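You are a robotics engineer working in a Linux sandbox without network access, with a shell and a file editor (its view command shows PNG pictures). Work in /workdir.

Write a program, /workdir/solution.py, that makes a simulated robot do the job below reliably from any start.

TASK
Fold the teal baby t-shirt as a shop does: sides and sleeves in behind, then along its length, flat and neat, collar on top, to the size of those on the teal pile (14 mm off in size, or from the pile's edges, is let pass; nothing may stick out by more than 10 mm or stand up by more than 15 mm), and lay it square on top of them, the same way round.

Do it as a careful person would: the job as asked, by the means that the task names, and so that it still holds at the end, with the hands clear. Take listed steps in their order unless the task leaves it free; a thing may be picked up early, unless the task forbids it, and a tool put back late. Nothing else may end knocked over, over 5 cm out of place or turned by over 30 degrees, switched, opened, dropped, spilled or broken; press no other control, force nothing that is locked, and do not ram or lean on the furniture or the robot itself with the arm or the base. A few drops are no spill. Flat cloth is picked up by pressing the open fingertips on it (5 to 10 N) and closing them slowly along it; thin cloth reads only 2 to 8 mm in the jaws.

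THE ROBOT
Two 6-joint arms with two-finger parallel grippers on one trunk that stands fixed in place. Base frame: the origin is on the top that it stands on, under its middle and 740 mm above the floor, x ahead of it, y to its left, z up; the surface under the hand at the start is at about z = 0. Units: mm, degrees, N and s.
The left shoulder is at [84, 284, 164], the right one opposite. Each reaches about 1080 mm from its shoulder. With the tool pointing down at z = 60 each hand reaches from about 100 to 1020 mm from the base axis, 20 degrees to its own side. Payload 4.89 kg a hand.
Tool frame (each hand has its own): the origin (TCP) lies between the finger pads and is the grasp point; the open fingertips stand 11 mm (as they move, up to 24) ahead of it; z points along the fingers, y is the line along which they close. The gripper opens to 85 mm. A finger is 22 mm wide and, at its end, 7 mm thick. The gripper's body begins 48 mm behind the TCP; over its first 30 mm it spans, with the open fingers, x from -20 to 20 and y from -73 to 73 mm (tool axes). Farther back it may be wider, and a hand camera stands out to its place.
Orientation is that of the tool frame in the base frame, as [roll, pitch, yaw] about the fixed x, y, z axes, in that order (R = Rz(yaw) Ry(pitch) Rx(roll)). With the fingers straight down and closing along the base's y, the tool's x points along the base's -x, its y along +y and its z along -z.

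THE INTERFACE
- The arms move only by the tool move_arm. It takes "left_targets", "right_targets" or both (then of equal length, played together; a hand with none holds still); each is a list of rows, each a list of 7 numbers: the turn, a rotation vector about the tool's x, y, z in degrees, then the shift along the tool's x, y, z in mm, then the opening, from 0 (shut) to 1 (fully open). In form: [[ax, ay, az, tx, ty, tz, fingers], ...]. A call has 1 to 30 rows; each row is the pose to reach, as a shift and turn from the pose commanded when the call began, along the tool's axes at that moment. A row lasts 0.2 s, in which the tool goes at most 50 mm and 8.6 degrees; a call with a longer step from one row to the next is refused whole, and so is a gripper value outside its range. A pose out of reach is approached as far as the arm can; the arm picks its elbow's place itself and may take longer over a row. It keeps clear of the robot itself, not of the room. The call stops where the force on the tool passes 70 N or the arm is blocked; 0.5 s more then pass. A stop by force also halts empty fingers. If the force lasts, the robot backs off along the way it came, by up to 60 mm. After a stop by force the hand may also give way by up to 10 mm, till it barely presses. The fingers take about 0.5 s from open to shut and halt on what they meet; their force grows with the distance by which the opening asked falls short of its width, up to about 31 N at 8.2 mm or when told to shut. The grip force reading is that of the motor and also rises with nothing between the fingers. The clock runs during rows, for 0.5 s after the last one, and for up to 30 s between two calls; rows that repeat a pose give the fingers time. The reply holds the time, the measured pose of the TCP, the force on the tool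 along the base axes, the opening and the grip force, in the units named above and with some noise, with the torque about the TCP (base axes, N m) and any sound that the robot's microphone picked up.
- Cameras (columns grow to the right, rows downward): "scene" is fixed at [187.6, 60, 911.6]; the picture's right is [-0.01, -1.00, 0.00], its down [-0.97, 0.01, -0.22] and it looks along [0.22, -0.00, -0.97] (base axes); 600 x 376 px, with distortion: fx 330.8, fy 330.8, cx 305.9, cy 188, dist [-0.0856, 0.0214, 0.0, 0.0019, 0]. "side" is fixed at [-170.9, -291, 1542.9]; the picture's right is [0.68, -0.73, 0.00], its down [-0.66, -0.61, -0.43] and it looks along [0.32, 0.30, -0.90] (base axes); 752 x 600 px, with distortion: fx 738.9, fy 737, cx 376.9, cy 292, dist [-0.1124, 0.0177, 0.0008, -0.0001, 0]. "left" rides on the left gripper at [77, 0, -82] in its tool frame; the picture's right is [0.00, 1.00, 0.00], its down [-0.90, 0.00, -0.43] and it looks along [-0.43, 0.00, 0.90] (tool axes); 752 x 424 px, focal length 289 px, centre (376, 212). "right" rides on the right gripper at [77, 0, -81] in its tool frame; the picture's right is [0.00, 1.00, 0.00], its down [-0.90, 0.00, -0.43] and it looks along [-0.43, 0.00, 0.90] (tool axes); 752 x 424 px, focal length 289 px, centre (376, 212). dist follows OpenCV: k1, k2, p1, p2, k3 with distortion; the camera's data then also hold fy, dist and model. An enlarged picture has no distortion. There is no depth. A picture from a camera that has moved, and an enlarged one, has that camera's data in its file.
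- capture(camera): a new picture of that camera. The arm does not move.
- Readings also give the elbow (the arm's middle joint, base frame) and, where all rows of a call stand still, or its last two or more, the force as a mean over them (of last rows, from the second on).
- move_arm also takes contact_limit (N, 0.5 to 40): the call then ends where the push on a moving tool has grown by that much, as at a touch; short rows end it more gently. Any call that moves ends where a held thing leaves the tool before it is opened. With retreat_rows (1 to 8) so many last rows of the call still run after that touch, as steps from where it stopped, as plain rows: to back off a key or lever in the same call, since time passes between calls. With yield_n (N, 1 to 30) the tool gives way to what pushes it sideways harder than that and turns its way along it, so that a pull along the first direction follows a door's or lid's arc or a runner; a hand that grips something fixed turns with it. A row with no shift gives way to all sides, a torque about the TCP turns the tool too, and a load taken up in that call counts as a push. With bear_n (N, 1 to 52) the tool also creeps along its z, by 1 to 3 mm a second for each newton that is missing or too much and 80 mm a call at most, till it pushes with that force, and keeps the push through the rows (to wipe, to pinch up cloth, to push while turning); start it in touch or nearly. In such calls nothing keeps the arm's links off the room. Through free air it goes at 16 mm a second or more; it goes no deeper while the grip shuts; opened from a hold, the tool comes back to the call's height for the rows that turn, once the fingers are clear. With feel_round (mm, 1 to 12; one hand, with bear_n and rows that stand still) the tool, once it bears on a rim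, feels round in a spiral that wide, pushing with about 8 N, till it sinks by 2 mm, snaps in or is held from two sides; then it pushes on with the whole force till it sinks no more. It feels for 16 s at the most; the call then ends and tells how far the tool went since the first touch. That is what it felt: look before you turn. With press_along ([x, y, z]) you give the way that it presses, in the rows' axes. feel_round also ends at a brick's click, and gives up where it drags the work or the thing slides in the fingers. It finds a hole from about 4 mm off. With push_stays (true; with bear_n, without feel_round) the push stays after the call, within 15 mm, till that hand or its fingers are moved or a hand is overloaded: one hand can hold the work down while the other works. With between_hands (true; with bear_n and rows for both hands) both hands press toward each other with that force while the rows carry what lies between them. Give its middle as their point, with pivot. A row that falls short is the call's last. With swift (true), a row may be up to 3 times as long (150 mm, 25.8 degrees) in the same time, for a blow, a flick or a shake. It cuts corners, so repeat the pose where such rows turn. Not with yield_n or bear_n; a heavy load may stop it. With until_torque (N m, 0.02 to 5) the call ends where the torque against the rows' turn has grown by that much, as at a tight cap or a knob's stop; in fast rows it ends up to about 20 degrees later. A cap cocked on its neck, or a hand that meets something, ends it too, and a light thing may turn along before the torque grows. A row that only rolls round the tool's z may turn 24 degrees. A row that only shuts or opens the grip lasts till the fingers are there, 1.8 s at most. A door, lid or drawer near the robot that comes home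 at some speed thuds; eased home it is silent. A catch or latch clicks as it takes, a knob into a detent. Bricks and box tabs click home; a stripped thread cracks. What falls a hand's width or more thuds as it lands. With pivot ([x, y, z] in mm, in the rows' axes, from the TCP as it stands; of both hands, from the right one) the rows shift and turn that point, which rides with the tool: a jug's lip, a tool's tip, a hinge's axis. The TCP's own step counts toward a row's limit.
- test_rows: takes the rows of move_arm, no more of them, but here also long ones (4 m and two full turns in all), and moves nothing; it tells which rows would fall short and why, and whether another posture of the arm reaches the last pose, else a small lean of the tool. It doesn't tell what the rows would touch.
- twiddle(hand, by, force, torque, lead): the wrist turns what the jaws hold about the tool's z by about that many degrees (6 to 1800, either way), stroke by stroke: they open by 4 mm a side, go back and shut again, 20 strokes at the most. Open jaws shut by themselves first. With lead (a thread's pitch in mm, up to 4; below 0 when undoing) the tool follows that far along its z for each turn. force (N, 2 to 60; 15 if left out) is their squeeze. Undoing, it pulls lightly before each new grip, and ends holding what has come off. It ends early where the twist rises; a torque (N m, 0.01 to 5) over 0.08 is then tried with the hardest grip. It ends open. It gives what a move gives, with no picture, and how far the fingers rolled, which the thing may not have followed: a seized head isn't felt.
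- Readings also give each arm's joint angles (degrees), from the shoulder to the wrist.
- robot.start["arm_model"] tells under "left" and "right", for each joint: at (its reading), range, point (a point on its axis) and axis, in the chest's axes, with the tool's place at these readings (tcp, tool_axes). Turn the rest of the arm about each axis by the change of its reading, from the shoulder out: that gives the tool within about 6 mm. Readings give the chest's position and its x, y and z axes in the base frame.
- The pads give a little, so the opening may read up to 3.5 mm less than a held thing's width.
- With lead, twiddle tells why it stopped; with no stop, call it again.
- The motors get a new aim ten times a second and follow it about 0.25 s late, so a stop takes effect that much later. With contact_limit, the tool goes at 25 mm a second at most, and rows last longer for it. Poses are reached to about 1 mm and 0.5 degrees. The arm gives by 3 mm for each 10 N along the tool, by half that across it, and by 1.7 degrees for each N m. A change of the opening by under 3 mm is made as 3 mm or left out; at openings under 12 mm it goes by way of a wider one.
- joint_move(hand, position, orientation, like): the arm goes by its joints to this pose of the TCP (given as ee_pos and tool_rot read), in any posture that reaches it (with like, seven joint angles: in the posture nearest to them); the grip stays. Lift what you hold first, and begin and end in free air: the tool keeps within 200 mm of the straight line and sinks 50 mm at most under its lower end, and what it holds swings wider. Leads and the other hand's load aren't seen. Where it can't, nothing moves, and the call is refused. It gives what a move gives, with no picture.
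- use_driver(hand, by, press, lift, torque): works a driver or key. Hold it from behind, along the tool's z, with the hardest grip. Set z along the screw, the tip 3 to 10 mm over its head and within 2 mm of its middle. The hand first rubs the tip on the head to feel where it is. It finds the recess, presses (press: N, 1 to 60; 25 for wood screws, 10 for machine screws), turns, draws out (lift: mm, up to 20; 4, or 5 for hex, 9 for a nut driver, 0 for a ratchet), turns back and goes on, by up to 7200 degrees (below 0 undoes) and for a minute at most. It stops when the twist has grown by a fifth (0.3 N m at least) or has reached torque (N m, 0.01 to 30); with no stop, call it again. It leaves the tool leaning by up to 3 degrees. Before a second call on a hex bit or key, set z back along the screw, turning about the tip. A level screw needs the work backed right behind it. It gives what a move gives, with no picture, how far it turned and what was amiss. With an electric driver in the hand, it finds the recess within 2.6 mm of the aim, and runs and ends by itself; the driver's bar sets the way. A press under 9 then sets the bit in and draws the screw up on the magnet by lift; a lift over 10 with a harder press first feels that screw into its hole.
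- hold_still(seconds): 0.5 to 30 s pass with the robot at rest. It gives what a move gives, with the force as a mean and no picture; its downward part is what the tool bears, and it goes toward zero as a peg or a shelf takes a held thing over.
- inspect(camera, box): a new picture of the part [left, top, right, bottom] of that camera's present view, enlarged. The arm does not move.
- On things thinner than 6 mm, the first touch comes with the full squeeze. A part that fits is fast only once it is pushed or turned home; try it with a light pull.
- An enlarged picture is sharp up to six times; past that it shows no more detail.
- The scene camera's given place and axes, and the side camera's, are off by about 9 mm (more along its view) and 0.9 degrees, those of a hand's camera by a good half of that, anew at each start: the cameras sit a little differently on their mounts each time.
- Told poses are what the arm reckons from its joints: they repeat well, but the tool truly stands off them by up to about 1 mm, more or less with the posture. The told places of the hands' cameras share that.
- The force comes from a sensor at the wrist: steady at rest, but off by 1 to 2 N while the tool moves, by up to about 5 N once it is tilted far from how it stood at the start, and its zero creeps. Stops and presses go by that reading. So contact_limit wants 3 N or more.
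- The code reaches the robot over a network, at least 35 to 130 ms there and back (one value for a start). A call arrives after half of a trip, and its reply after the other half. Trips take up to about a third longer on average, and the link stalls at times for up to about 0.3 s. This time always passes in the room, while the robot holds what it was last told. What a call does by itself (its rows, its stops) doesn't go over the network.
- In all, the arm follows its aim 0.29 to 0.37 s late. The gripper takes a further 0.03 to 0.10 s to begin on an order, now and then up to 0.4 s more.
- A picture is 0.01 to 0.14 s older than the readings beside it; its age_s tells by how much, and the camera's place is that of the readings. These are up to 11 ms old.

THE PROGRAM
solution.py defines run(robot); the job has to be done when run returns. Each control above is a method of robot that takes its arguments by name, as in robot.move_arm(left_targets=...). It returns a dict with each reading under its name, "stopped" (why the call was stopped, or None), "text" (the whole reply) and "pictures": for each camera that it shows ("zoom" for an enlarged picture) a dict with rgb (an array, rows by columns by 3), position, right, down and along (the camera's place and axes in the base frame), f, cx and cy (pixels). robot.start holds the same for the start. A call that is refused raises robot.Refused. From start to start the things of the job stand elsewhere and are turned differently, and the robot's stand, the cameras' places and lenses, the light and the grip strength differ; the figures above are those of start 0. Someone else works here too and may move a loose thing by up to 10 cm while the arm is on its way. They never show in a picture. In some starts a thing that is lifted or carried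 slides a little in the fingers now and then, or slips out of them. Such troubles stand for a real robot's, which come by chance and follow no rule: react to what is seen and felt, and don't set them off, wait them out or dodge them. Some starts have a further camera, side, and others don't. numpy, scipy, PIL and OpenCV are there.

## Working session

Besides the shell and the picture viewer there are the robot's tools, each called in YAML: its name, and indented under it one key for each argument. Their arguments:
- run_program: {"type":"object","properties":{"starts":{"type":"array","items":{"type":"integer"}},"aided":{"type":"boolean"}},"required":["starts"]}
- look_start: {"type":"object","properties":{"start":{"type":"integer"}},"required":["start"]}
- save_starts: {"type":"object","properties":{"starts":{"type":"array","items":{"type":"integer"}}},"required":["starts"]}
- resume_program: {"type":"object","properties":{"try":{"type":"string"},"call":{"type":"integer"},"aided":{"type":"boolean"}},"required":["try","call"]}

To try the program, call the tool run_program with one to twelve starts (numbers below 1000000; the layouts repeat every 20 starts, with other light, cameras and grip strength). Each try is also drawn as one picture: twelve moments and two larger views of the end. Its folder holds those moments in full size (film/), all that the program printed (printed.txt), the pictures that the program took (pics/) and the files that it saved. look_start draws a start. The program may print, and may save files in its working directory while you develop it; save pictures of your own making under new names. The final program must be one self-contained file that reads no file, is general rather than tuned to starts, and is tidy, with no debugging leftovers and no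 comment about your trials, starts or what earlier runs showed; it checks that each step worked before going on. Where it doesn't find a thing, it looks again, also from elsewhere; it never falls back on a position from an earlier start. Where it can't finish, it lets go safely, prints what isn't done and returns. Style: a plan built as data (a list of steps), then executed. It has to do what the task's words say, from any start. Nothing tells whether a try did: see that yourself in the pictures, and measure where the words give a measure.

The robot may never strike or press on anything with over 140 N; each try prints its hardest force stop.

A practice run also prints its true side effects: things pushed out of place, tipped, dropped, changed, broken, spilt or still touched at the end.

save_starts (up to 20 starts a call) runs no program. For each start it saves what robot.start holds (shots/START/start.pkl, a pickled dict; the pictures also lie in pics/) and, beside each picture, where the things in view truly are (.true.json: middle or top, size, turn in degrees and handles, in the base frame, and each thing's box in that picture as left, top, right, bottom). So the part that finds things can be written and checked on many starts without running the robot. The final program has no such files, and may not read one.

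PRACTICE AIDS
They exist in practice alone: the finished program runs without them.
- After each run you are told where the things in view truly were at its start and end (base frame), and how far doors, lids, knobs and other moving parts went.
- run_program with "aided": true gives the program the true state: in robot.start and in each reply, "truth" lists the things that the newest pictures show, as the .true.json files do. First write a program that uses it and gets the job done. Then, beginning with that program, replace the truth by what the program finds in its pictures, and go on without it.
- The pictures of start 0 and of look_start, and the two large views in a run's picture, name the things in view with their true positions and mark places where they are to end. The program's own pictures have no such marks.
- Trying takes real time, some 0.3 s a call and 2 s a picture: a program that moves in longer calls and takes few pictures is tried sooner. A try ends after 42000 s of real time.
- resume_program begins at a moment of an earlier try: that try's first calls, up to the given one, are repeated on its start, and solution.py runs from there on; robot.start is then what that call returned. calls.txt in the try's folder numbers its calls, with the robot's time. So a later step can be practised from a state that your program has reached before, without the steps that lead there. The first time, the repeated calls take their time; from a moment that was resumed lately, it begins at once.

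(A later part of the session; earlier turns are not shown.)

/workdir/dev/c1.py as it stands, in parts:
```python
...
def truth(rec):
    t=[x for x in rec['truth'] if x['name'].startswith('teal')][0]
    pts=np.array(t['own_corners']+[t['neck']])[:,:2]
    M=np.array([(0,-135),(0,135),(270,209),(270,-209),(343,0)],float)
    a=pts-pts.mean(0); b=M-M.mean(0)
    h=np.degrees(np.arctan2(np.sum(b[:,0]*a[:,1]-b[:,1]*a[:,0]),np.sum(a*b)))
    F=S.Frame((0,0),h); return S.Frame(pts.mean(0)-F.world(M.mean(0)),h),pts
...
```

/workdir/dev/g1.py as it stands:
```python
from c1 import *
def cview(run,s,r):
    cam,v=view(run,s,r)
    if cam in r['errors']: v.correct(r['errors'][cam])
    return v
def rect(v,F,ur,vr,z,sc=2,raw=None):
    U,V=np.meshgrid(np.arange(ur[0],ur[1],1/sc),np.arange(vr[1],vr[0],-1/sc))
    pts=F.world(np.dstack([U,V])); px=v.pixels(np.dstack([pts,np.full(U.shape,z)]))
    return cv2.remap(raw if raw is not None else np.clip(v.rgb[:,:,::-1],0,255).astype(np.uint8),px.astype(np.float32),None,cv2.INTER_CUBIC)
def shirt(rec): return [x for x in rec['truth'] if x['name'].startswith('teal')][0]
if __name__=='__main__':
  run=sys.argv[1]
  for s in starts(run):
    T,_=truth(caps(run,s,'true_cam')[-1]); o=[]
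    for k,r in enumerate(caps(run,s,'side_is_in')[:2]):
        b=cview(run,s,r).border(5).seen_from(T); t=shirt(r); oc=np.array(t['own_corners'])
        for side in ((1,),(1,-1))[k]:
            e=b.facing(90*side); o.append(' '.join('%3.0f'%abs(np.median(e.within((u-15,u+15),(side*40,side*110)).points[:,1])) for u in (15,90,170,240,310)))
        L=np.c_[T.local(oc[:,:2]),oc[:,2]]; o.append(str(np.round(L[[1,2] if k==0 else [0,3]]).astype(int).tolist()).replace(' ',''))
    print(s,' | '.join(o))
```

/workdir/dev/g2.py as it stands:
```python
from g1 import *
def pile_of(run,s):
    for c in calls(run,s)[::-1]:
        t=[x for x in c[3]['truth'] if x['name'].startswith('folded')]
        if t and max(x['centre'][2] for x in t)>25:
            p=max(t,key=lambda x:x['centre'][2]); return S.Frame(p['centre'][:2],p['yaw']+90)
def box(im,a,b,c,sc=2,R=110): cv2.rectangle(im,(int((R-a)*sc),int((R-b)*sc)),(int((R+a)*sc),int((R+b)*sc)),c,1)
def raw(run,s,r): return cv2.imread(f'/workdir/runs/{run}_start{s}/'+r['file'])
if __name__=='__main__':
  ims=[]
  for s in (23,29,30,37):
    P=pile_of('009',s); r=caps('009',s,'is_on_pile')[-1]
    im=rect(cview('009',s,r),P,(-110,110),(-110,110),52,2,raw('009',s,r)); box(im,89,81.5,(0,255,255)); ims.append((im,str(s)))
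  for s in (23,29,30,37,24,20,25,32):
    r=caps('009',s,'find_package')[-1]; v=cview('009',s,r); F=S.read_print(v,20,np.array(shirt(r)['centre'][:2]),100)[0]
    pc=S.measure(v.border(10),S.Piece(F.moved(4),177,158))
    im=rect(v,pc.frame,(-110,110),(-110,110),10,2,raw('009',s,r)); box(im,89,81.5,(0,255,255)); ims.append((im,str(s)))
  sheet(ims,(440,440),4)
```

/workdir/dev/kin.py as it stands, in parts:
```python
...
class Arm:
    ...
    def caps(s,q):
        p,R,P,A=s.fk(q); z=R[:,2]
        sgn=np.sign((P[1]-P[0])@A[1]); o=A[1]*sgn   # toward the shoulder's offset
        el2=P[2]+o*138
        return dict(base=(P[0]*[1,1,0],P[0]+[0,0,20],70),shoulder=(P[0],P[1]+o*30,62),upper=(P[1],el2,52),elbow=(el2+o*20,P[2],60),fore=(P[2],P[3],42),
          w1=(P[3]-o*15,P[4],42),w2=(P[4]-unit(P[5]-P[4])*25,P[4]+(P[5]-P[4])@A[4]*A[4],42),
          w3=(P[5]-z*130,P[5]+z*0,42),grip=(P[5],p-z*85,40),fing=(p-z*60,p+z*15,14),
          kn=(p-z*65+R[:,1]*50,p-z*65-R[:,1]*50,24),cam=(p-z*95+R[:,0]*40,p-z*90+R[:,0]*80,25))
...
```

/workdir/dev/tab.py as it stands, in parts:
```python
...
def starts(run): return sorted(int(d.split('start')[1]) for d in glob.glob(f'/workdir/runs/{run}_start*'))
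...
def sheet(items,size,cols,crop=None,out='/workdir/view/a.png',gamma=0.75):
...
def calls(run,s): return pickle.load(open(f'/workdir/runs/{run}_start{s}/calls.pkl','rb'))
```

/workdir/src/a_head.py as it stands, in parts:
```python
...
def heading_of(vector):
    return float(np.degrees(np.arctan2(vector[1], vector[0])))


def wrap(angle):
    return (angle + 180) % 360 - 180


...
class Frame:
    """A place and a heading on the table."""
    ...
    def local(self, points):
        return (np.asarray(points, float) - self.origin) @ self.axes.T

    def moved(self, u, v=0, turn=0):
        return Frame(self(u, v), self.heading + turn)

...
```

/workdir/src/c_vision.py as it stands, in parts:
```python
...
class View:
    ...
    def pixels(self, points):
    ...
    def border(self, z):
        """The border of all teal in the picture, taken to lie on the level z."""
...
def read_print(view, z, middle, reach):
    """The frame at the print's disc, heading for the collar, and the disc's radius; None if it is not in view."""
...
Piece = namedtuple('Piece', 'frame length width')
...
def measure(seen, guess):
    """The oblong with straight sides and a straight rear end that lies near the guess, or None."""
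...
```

View /workdir/view/a.png

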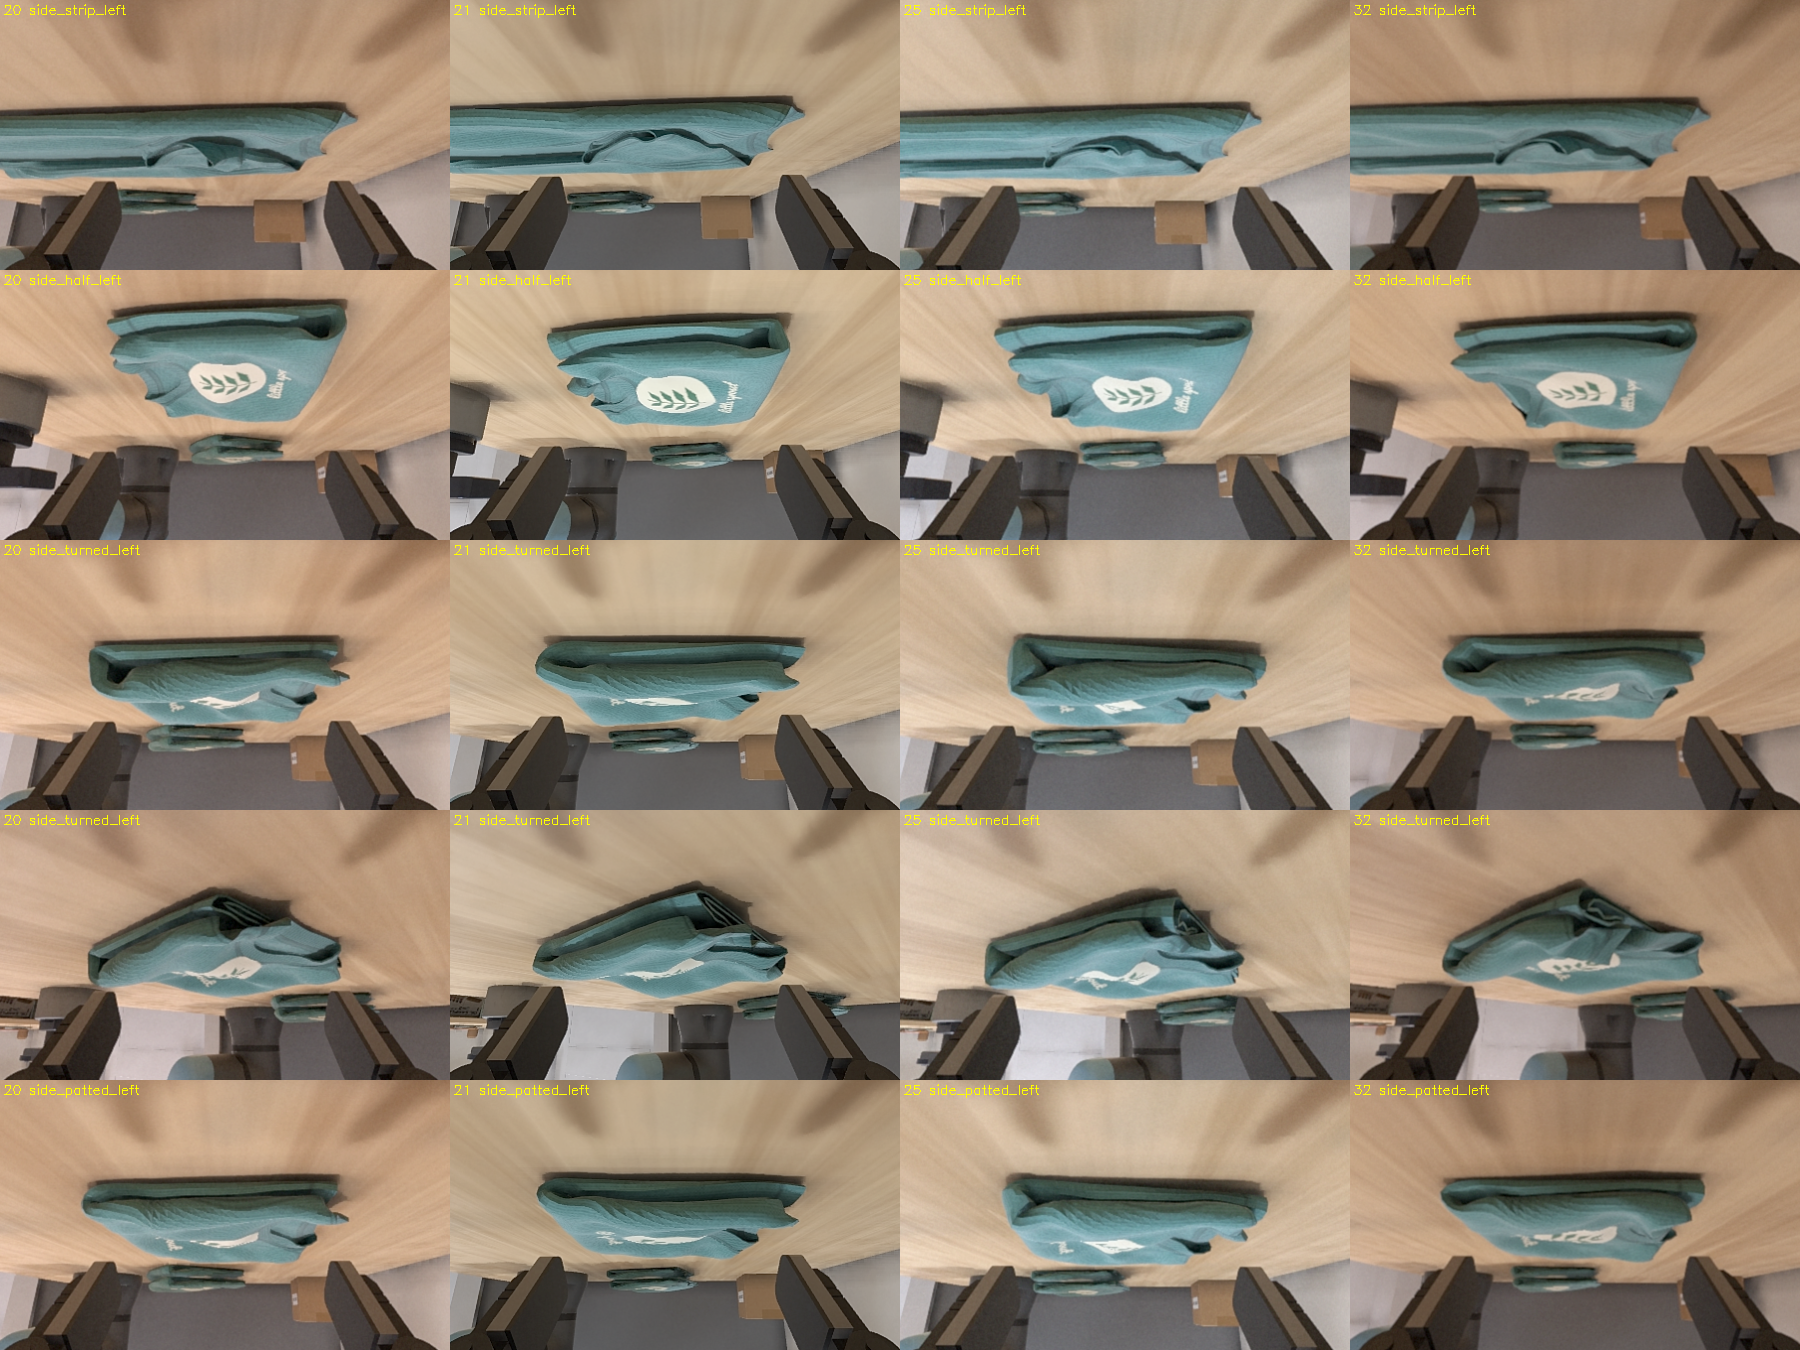

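```bash
cd /workdir/dev; cat > g3.py <<'EOF'
from g2 import *
def pkg(run,s,r,sc=1.6):
    v=cview(run,s,r); F=S.read_print(v,20,np.array(shirt(r)['centre'][:2]),100)
    if F is None: return raw(run,s,r),f'{s} ?'
    pc=S.measure(v.border(10),S.Piece(F[0].moved(4),177,158))
    im=rect(v,pc.frame if pc else F[0],(-110,110),(-110,110),12,sc,raw(run,s,r)); box(im,89,81.5,(0,255,255),sc); return im,f'{s} '+(f'{pc.length:.0f}x{pc.width:.0f} z{shirt(r)["top_z"]:.0f}' if pc else '')
def fin(run,s,r,sc=1.6):
    im=rect(cview(run,s,r),pile_of(run,s),(-110,110),(-110,110),52,sc,raw(run,s,r)); box(im,89,81.5,(0,255,255),sc); return im,f'{s} z{shirt(r)["top_z"]:.0f}'
if __name__=='__main__':
    run='010'; ss=[21,29,32,34,37,39]; ims=[]
    for i in (0,1,2): ims+=[pkg(run,s,caps(run,s,'find_package')[i]) for s in ss]
    ims+=[fin(run,s,caps(run,s,'is_on_pile')[-1]) for s in ss]
    sheet(ims,(310,310),6)
EOF
python g3.py; tail -30 ../runs/010_start31/log.txt | grep -v "^     [lr]" | cut -c1-160
```

```text
[93 take.press] t=167.3 wall=2616 rows=4 stop=None
[94 take.press] t=170.7 wall=2794 rows=13 stop=None
  -> take {left: ([406.41, 98.07], 1.5, -88.5, (42, 11, 14)), right: ([414.98, -39.45], 5.9, 95.9, (42, 11, 14))}
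[95 lay_on_pile.through] t=173.2 wall=2894 rows=8 stop=None
[96 lay_on_pile.through] t=174.8 wall=2943 rows=4 stop=None
<97 over left> [{'centre': [312.0, 24.0, 124.0], 'top_z': 201.0, 'own_corners': [[333.0, 73.0, 189.0], [334.0, -22.0, 168.0], [310.0, 49.0, 132.0], [316.0, 6.0,
<98 over right> 
[99 lay_on_pile.through] t=179.4 wall=3094 rows=17 stop=None
[100 lay_on_pile.through] t=181.8 wall=3152 rows=8 stop=None
[101 is_on_pile.look_at_pile] t=184.2 wall=3158 rows=8 stop=None
<102 is_on_pile.look_at_pile right> [{'centre': [332.0, 26.0, 12.0], 'top_z': 32.0, 'own_corners': [[406.0, 69.0, 11.0], [414.0, -15.0, 11.0], [320.0, 47.0, 10.
  -> read_print (F(329.8,25.8,0.5), 34.6)
  -> measure (F(337.2,26.6,5.7), 166.8, 170.9)
  -> carry_out None
  -> carry_out None
end {rig: Rig, views: None, fixed_cameras: (scene, side), shirt: F(173.4,46.6,5.0), strip: (F(350.2,62.4,4.8), 353.1, 160.6), package: (F(337.3,25.0,4.9), 174.0
```

View /workdir/view/a.png

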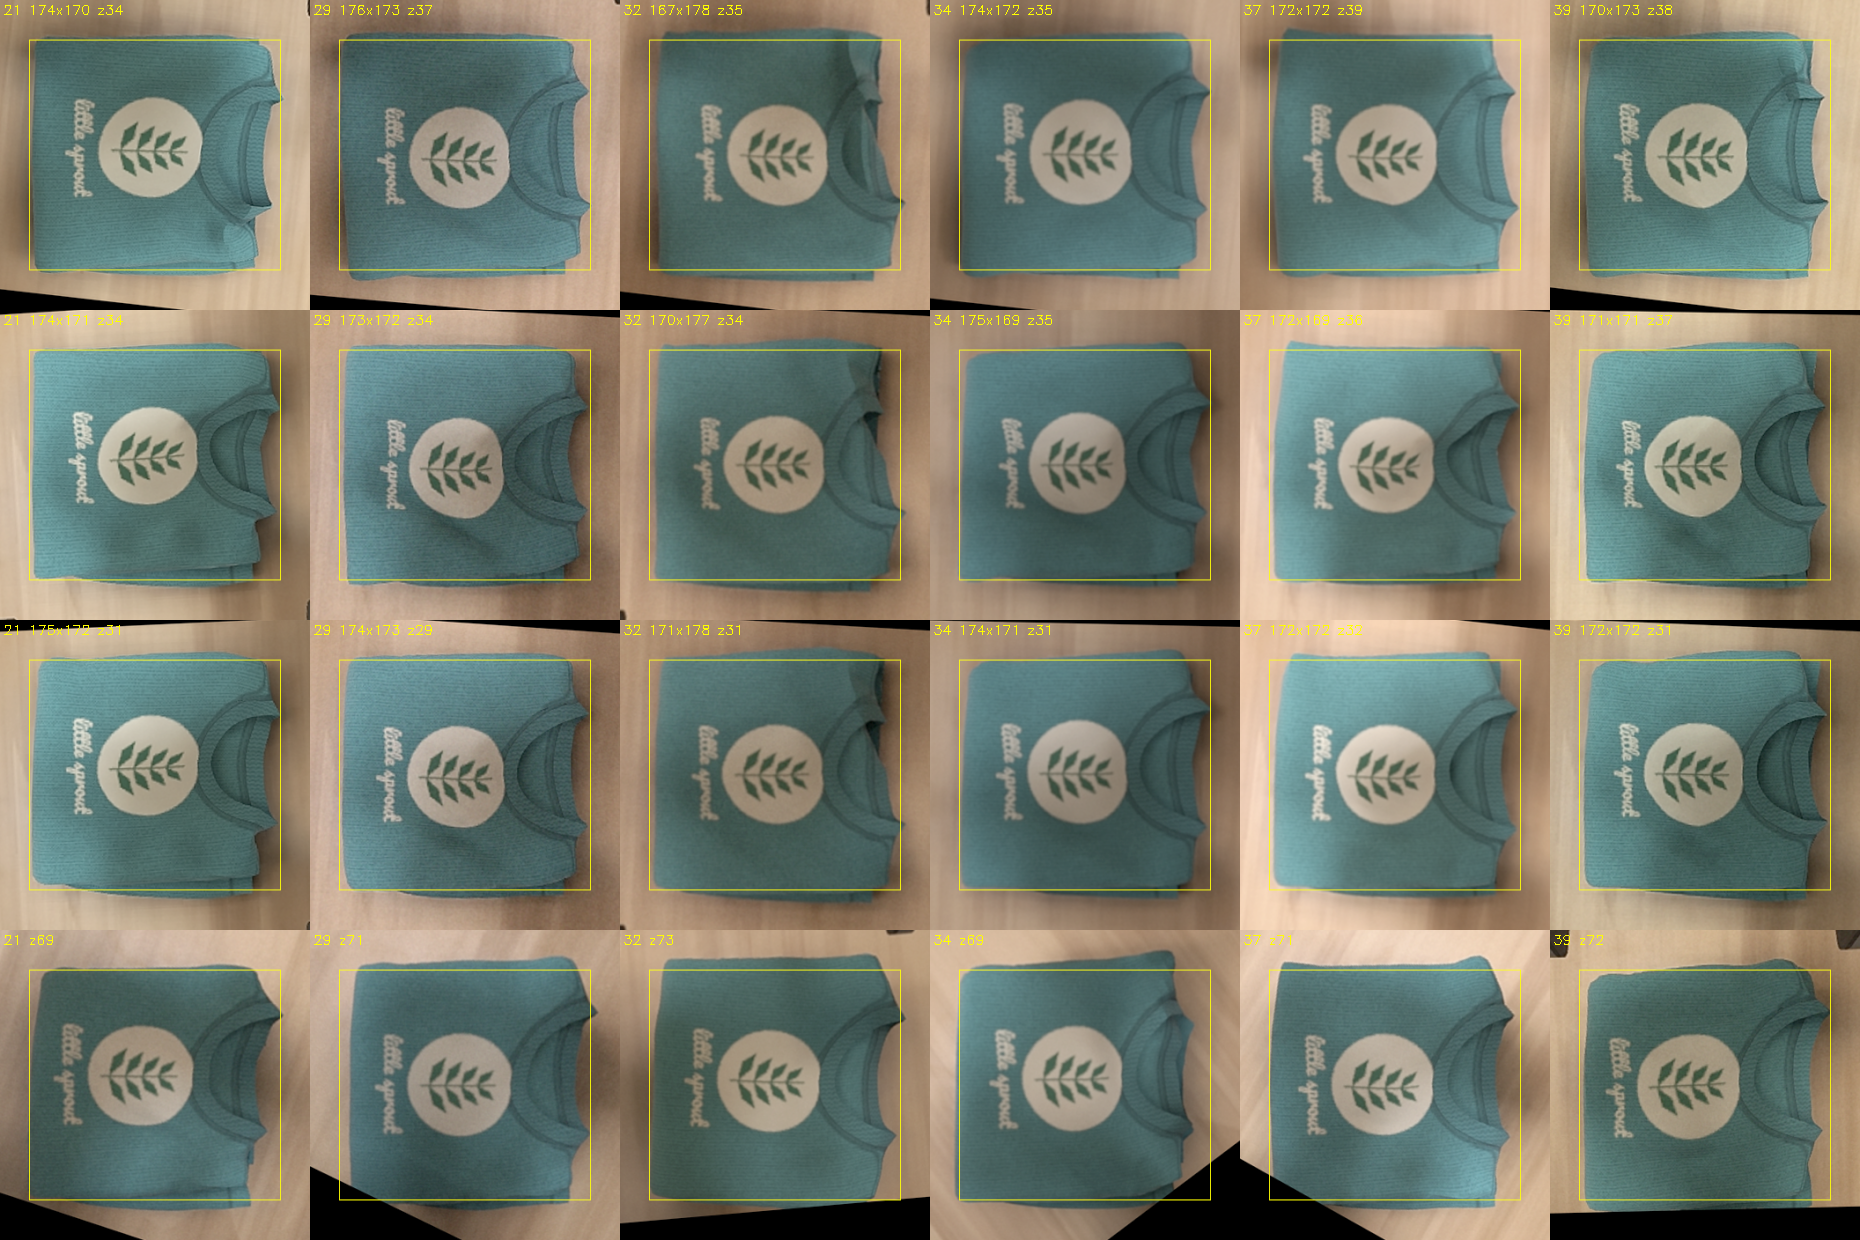

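```bash
cd /workdir/dev; cat > g4.py <<'EOF'
from g3 import *
def loc(F,pts): pts=np.array(pts,float).reshape(-1,3); return np.round(np.c_[F.local(pts[:,:2]),pts[:,2]]).astype(int)
def ordered(L): return L[np.argsort(np.arctan2(L[:,1],L[:,0]))]
if __name__=='__main__':
  for run in sys.argv[1:]:
    for s in starts(run):
        r=caps(run,s,'is_on_pile')
        if not r: continue
        t=shirt(r[-1]); P=pile_of(run,s)
        if t['centre'][2]<40: continue
        print(run,s,'corners',*ordered(loc(P,t['corners'])).tolist(),'neck',*loc(P,t['neck']).tolist(),'c',*loc(P,t['centre']).tolist(),'hem',*loc(P,t['own_corners'][:2]).tolist(),t['top_z'])
EOF
python g4.py 009 010; python - <<'EOF'
from g4 import *
for s in starts('010'):
    T,_=truth(caps('010',s,'true_cam')[-1]); o=[]
    for r in caps('010',s,'side_is_in')[:2]+caps('010',s,'find_package')[:1]:
        t=shirt(r); o.append(loc(T,t['neck'])[0].tolist())
    print(s,o,*ordered(loc(T.moved(90,0,180),t['corners'])).tolist(),*loc(T.moved(90,0,180),t['own_corners'][:2]).tolist())
EOF
```

```text
009 23 corners [-84, -65, 56] [60, -81, 56] [71, 80, 67] [-70, 79, 50] neck [75, 15, 45] c [-7, 4, 54] hem [76, 56, 52] [64, -41, 49] 77.0
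009 29 corners [-81, -82, 53] [47, -79, 45] [69, 84, 47] [-81, 64, 59] neck [74, 7, 44] c [-10, -3, 54] hem [77, 51, 51] [54, -49, 52] 75.0
009 30 corners [-85, -71, 70] [64, -81, 53] [66, 81, 51] [-82, 73, 51] neck [74, 1, 45] c [-10, 0, 53] hem [75, 50, 50] [71, -46, 53] 75.0
009 37 corners [-84, -73, 64] [69, -83, 46] [71, 75, 43] [-82, 71, 56] neck [77, 2, 47] c [-9, -1, 53] hem [78, 39, 52] [74, -46, 56] 74.0
010 21 corners [-90, -77, 47] [65, -84, 58] [74, 78, 43] [-81, 78, 49] neck [72, 8, 48] c [-10, -1, 52] hem [76, 38, 53] [67, -53, 53] 69.0
010 29 corners [-78, -81, 55] [74, -84, 50] [68, 86, 65] [-76, 83, 53] neck [78, 9, 53] c [-4, 0, 52] hem [73, 39, 56] [74, -45, 51] 71.0
010 32 corners [-87, -74, 46] [63, -90, 56] [74, 85, 44] [-76, 89, 45] neck [75, 6, 44] c [-6, 2, 51] hem [74, 48, 53] [63, -53, 54] 73.0
010 34 corners [-90, -79, 51] [60, -84, 60] [58, 89, 66] [-89, 76, 47] neck [66, 14, 45] c [-12, 1, 51] hem [61, 34, 53] [61, -46, 55] 69.0
010 37 corners [-86, -81, 42] [69, -85, 54] [67, 82, 44] [-79, 80, 48] neck [71, 6, 48] c [-10, 1, 52] hem [70, 39, 52] [70, -48, 51] 71.0
010 39 corners [-81, -83, 57] [75, -84, 46] [73, 85, 45] [-80, 70, 51] neck [74, 9, 54] c [-7, -3, 52] hem [80, 48, 52] [74, -46, 55] 72.0
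20 [[342, 4, 2], [339, 0, 2], [-6, 1, 6]] [-66, -84, 13] [83, -89, 11] [84, 82, 11] [-63, 81, 6] [83, 43, 10] [78, -52, 10]
21 [[342, 2, 2], [339, -6, 2], [-2, 2, 8]] [-67, -83, 23] [86, -85, 3] [89, 78, 8] [-69, 72, 13] [84, 30, 10] [82, -53, 10]
23 [[342, 3, 2], [339, -2, 2], [-4, 1, 4]] [-73, -81, 12] [82, -86, 3] [88, 78, 4] [-63, 85, 14] [80, 32, 9] [80, -51, 10]
24 [[341, 3, 2], [340, -3, 2], [-5, -4, 6]] [-71, -84, 13] [84, -86, 12] [81, 83, 12] [-69, 81, 13] [78, 44, 10] [82, -50, 11]
25 [[341, 4, 2], [337, -3, 2], [-1, -4, 9]] [-72, -82, 7] [84, -91, 11] [89, 79, 5] [-60, 82, 12] [83, 42, 10] [84, -54, 11]
29 [[340, 5, 2], [338, -1, 2], [-6, 3, 8]] [-61, -87, 24] [87, -92, 10] [88, 80, 4] [-61, 78, 18] [83, 34, 9] [82, -54, 11]
30 [[341, 5, 2], [340, -1, 2], [-6, -4, 6]] [-69, -84, 10] [88, -82, 4] [86, 80, 8] [-70, 72, 14] [80, 32, 9] [80, -47, 10]
31 [[340, 5, 2], [338, -2, 2], [-2, 8, 7]] [-70, -86, 6] [87, -92, 10] [87, 78, 7] [-56, 79, 8] [81, 30, 10] [83, -54, 9]
32 [[341, 2, 2], [338, -6, 2], [4, -6, 7]] [-66, -83, 14] [85, -89, 11] [87, 83, 14] [-64, 82, 16] [83, 46, 11] [85, -50, 10]
34 [[341, 5, 2], [338, -2, 2], [-3, -4, 6]] [-70, -84, 12] [85, -87, 6] [84, 82, 18] [-70, 71, 10] [82, 26, 10] [83, -50, 10]
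37 [[341, 0, 2], [339, -5, 2], [0, 3, 8]] [-73, -83, 6] [84, -91, 11] [86, 80, 8] [-59, 81, 7] [78, 32, 9] [82, -53, 10]
39 [[342, 4, 2], [339, -4, 2], [3, -3, 8]] [-68, -84, 22] [84, -87, 12] [87, 79, 6] [-71, 71, 10] [81, 41, 10] [83, -52, 11]
```

```bash
cd /workdir/dev; cat > g5.py <<'EOF'
from g4 import *
ims=[]
for s in (20,23,24,25):
    r0=caps('010',s,'find_package')[-1]; v0=cview('010',s,r0); b0=v0.border(8)
    for r in [r0]+caps('010',s,'lay_on_pile.take')[:2]:
        v=cview('010',s,r); im=raw('010',s,r)
        for p in v.pixels(np.c_[b0.points,np.full(len(b0),8)]): cv2.circle(im,tuple(map(int,p)),1,(0,0,255),-1)
        b=v.border(8)
        for p in v.pixels(np.c_[b.points,np.full(len(b),8)]): cv2.circle(im,tuple(map(int,p)),1,(0,255,255),-1)
        ims.append((im,str(s)))
    while len(ims)%3: ims.append((None,''))
sheet(ims,(560,316),3)
EOF
python g5.py; grep -A2 "halve.take\(.*\)>" ../runs/010_start2[013459]/log.txt | grep "fit" | cut -c17-80
```

```text
t20/log.txt-  -> fit (F(1.1,-3.9,0.4), 84)
t20/log.txt-  -> fit (F(0.9,2.8,0.0), 92)
t21/log.txt-  -> fit (F(1.1,-5.4,0.6), 79)
t21/log.txt-  -> fit (F(-1.1,10.2,-0.9), 145)
t23/log.txt-  -> fit (F(2.9,-7.6,0.6), 145)
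t23/log.txt-  -> fit (F(0.1,11.9,-1.0), 129)
t24/log.txt-  -> fit (F(2.9,-20.1,2.0), 72)
t24/log.txt-  -> fit (F(-0.0,0.0,0.1), 81)
t25/log.txt-  -> fit (F(2.1,-7.6,0.7), 116)
t25/log.txt-  -> fit (F(0.1,4.8,-0.3), 134)
t29/log.txt-  -> fit (F(1.4,-3.2,0.4), 82)
t29/log.txt-  -> fit (F(0.7,8.7,-0.6), 147)
```

View /workdir/view/a.png

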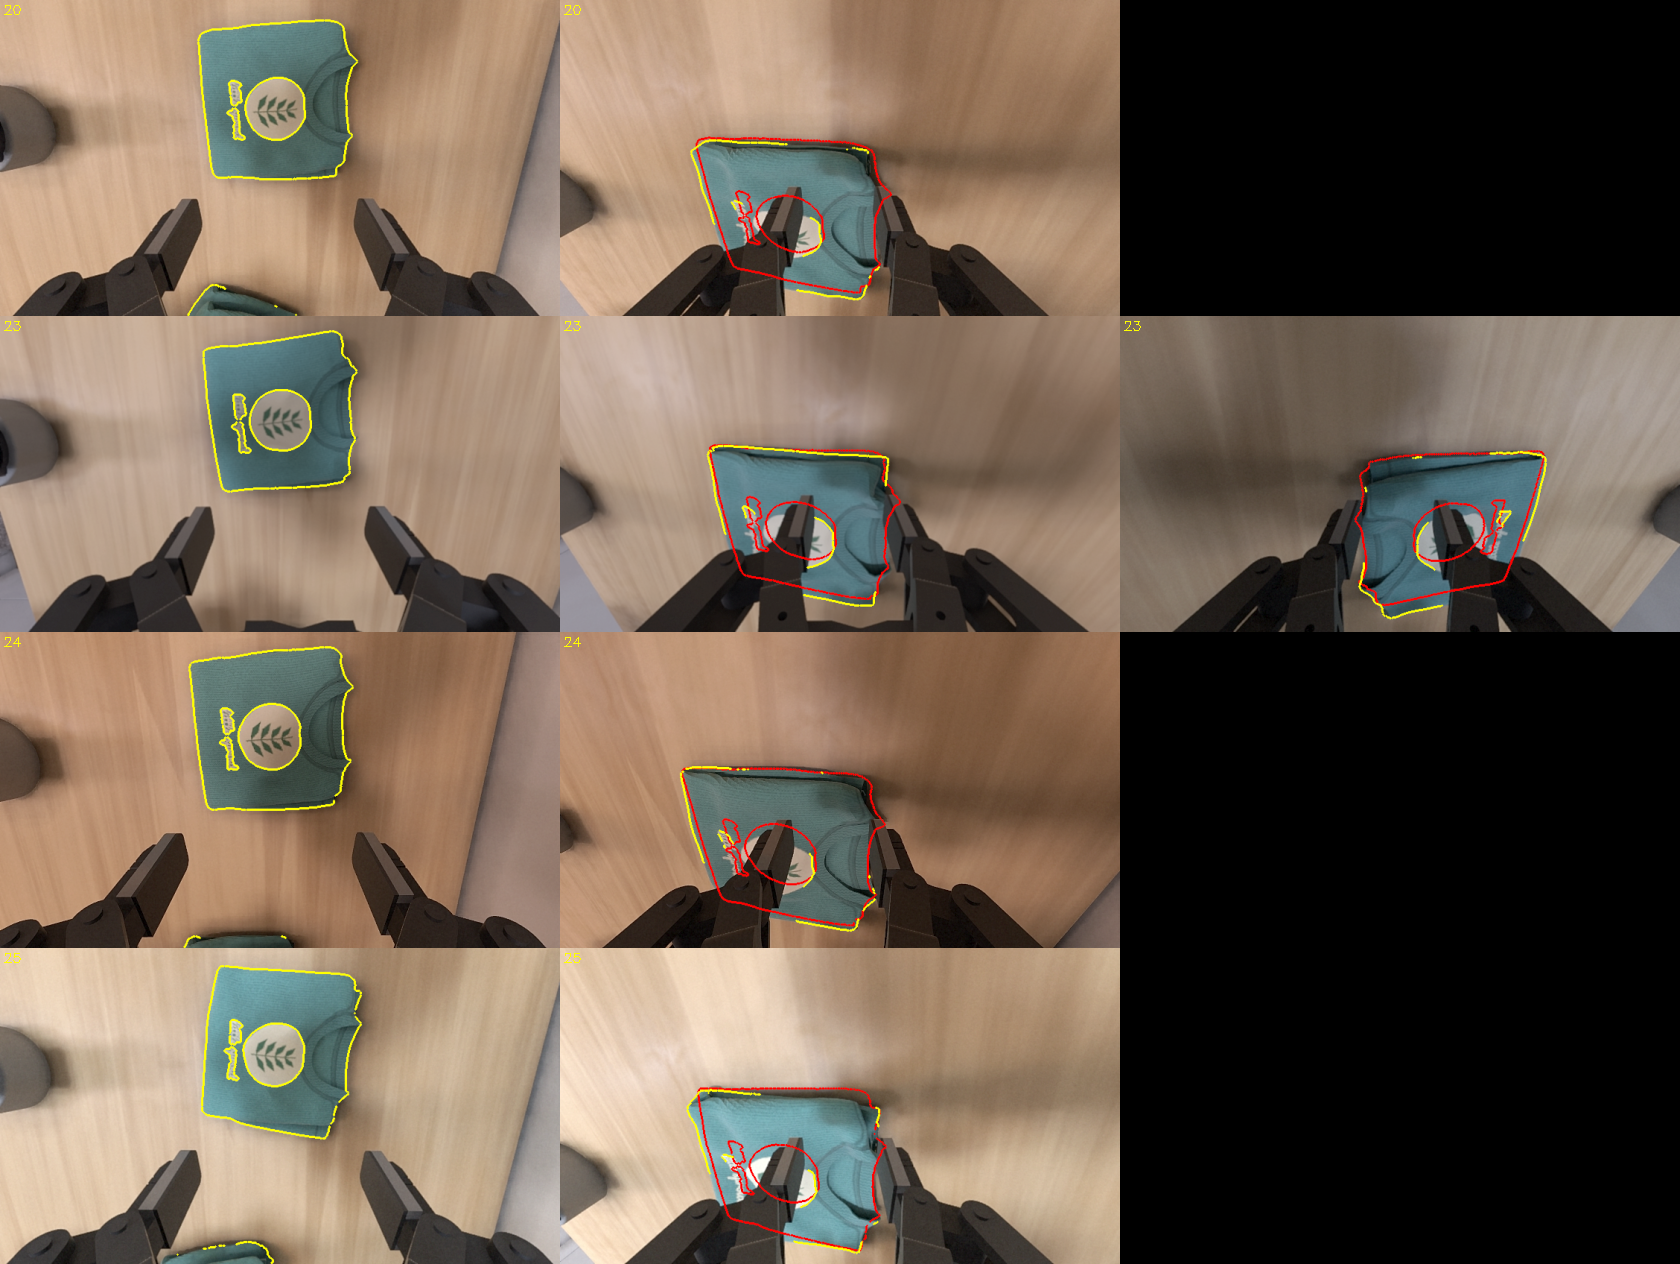

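```bash
cd /workdir/dev; python - <<'EOF'
from g4 import *
ims=[]
for ss in ([21,25,32,20,31,34],[23,24,29,30,37,39]):
  for i in (0,1): ims+=[pkg('010',s,caps('010',s,'find_package')[i]) for s in ss]
sheet(ims,(300,300),6)
for s in [21,25,32,20,31,34,23,24,29,30,37,39]:
    o=[]
    for r in caps('010',s,'find_package')[:2]:
        t=shirt(r); h=np.array(t['own_corners'][:2])[:,:2]; a=S.heading_of(h[0]-h[1])-90; F=S.Frame(h.mean(0),a); d=S.read_print(cview('010',s,r),20,np.array(t['centre'][:2]),100)[0]
        o.append((round(S.wrap(a)),np.round(F.local(t['neck'][:2])).tolist(),round(S.wrap(d.heading-a))))
    print(s,o)
EOF
```

```text
21 [(-174, [9.0, 10.0], -3), (-5, [5.0, 15.0], 2)]
25 [(-173, [8.0, 10.0], -2), (-8, [6.0, 13.0], 2)]
32 [(-173, [2.0, 8.0], 0), (1, [7.0, 9.0], 1)]
20 [(-177, [16.0, 4.0], -1), (-1, [14.0, 5.0], 2)]
31 [(-173, [10.0, 4.0], -6), (4, [10.0, 3.0], -3)]
34 [(-174, [11.0, 16.0], 0), (-1, [8.0, 17.0], 4)]
23 [(-174, [15.0, 9.0], -5), (6, [15.0, 9.0], -2)]
24 [(-173, [15.0, 7.0], -6), (4, [12.0, 5.0], -2)]
29 [(-175, [14.0, 8.0], -2), (3, [6.0, 9.0], 0)]
30 [(-174, [16.0, 11.0], -3), (-2, [8.0, 14.0], 2)]
37 [(-173, [10.0, 7.0], -6), (6, [6.0, 9.0], -3)]
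39 [(-173, [5.0, 8.0], 0), (0, [0.0, 13.0], 3)]
```

View /workdir/view/a.png

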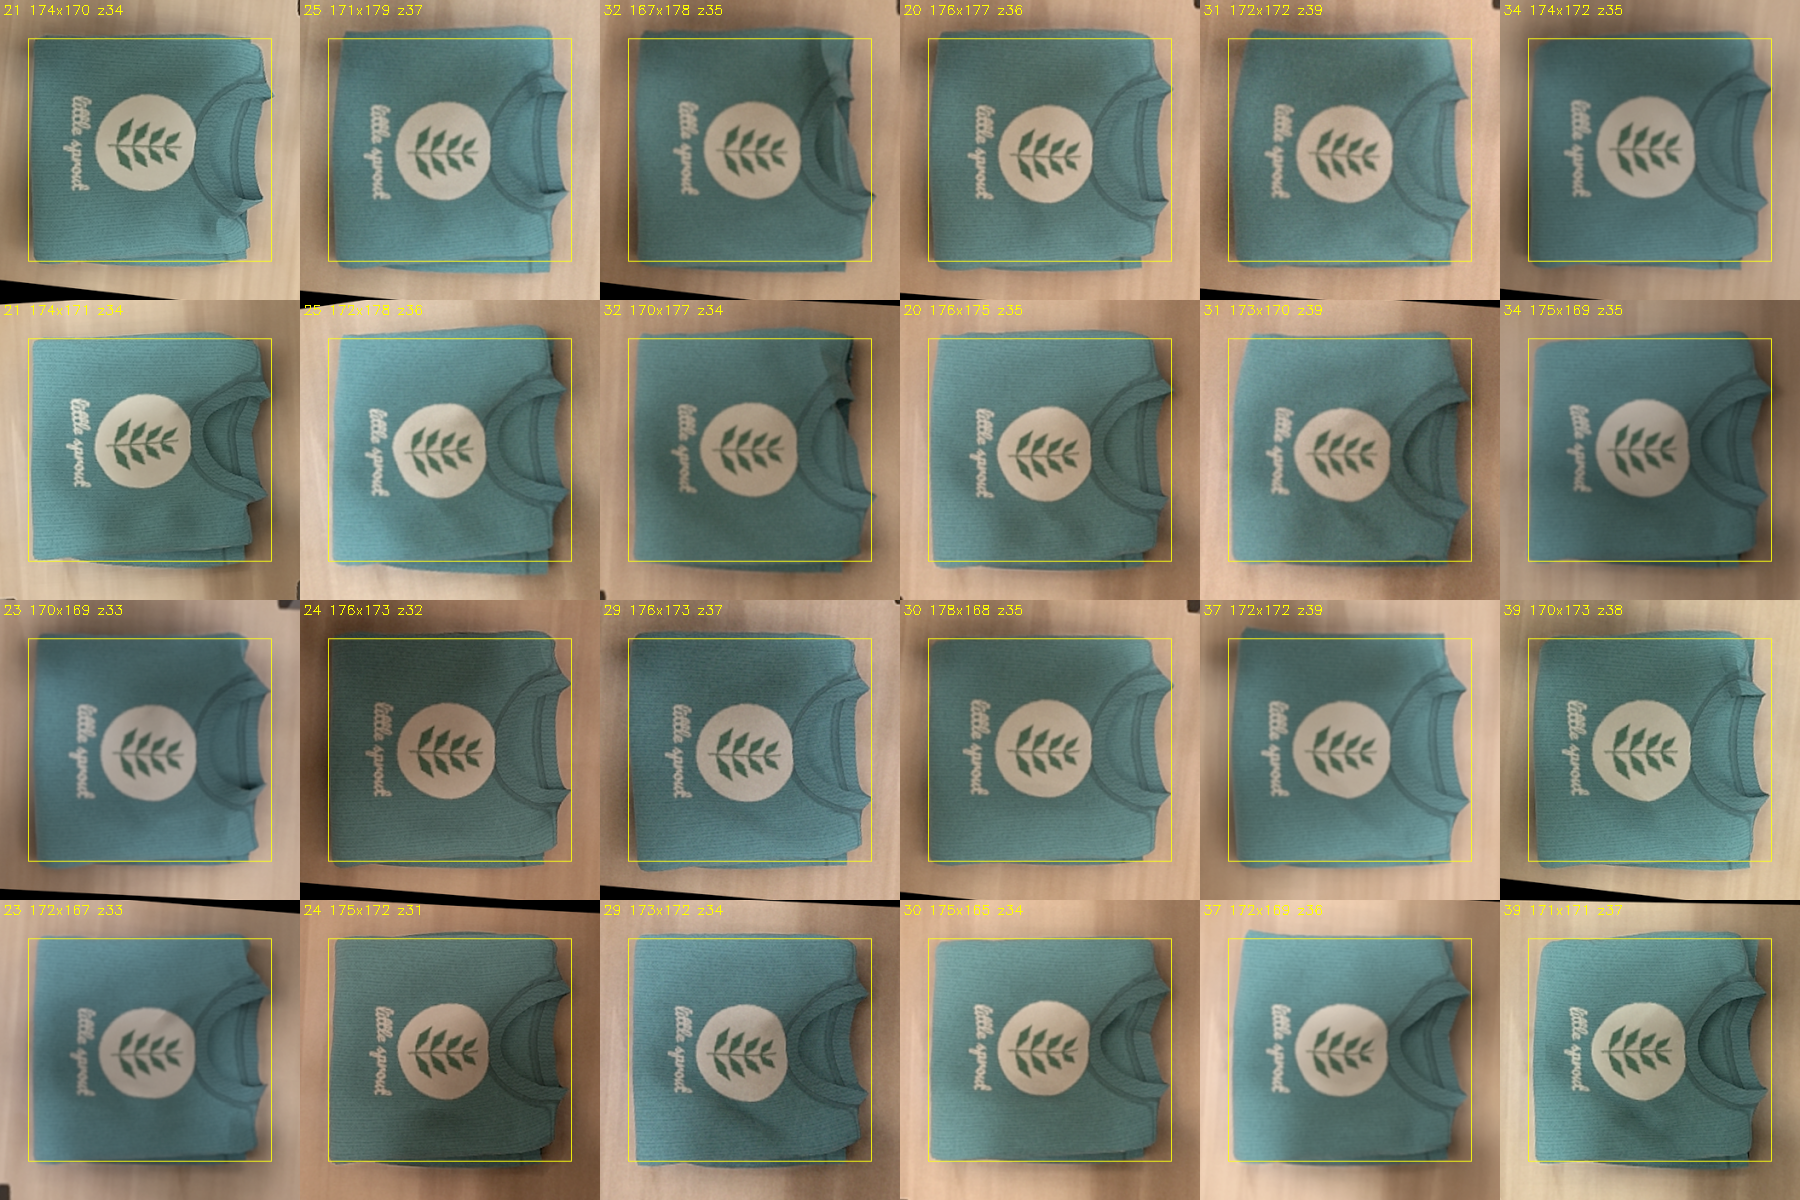

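```bash
cd /workdir/dev; python - <<'EOF'
from g4 import *
ims=[]
for s in (20,29,37):
    r=caps('010',s,'find_pile')[-1]; im=rect(cview('010',s,r),pile_of('010',s),(-110,110),(-110,110),33,2.6,raw('010',s,r)); box(im,89,81.5,(0,255,255),2.6); ims.append((im,str(s)))
for s,p,i in ((29,'side_turned',0),(29,'side_turned',1)):
    r=caps('010',s,p)[i]; v=cview('010',s,r); c=v.pixels(np.r_[pile_of('010',s).origin,20]).astype(int); ims.append((raw('010',s,r)[c[1]-60:c[1]+60,c[0]-60:c[0]+60][::-1,::-1].copy(),''))
r=caps('010',29,'over')[0]; ims.append((raw('010',29,r)[0:260,380:640].copy(),''))
sheet(ims,(572,572),3)
for c in calls('010',29)[::-1]:
    t=[x for x in c[3]['truth'] if x['name'].startswith('folded')]
    if t: print(t); break
EOF
```

```text
[{'name': 'folded teal baby t-shirt', 'centre': [413.0, -284.0, 30.0], 'size': [163.0, 178.0, 20.0], 'yaw': -64.0, 'tilt': 0, 'foot_top_z': [20.0, 40.0]}, {'name': 'folded teal baby t-shirt', 'centre': [408.0, -277.0, 10.0], 'size': [163.0, 178.0, 20.0], 'yaw': -67.0, 'tilt': 0, 'foot_top_z': [-2.0, 22.0]}]
```

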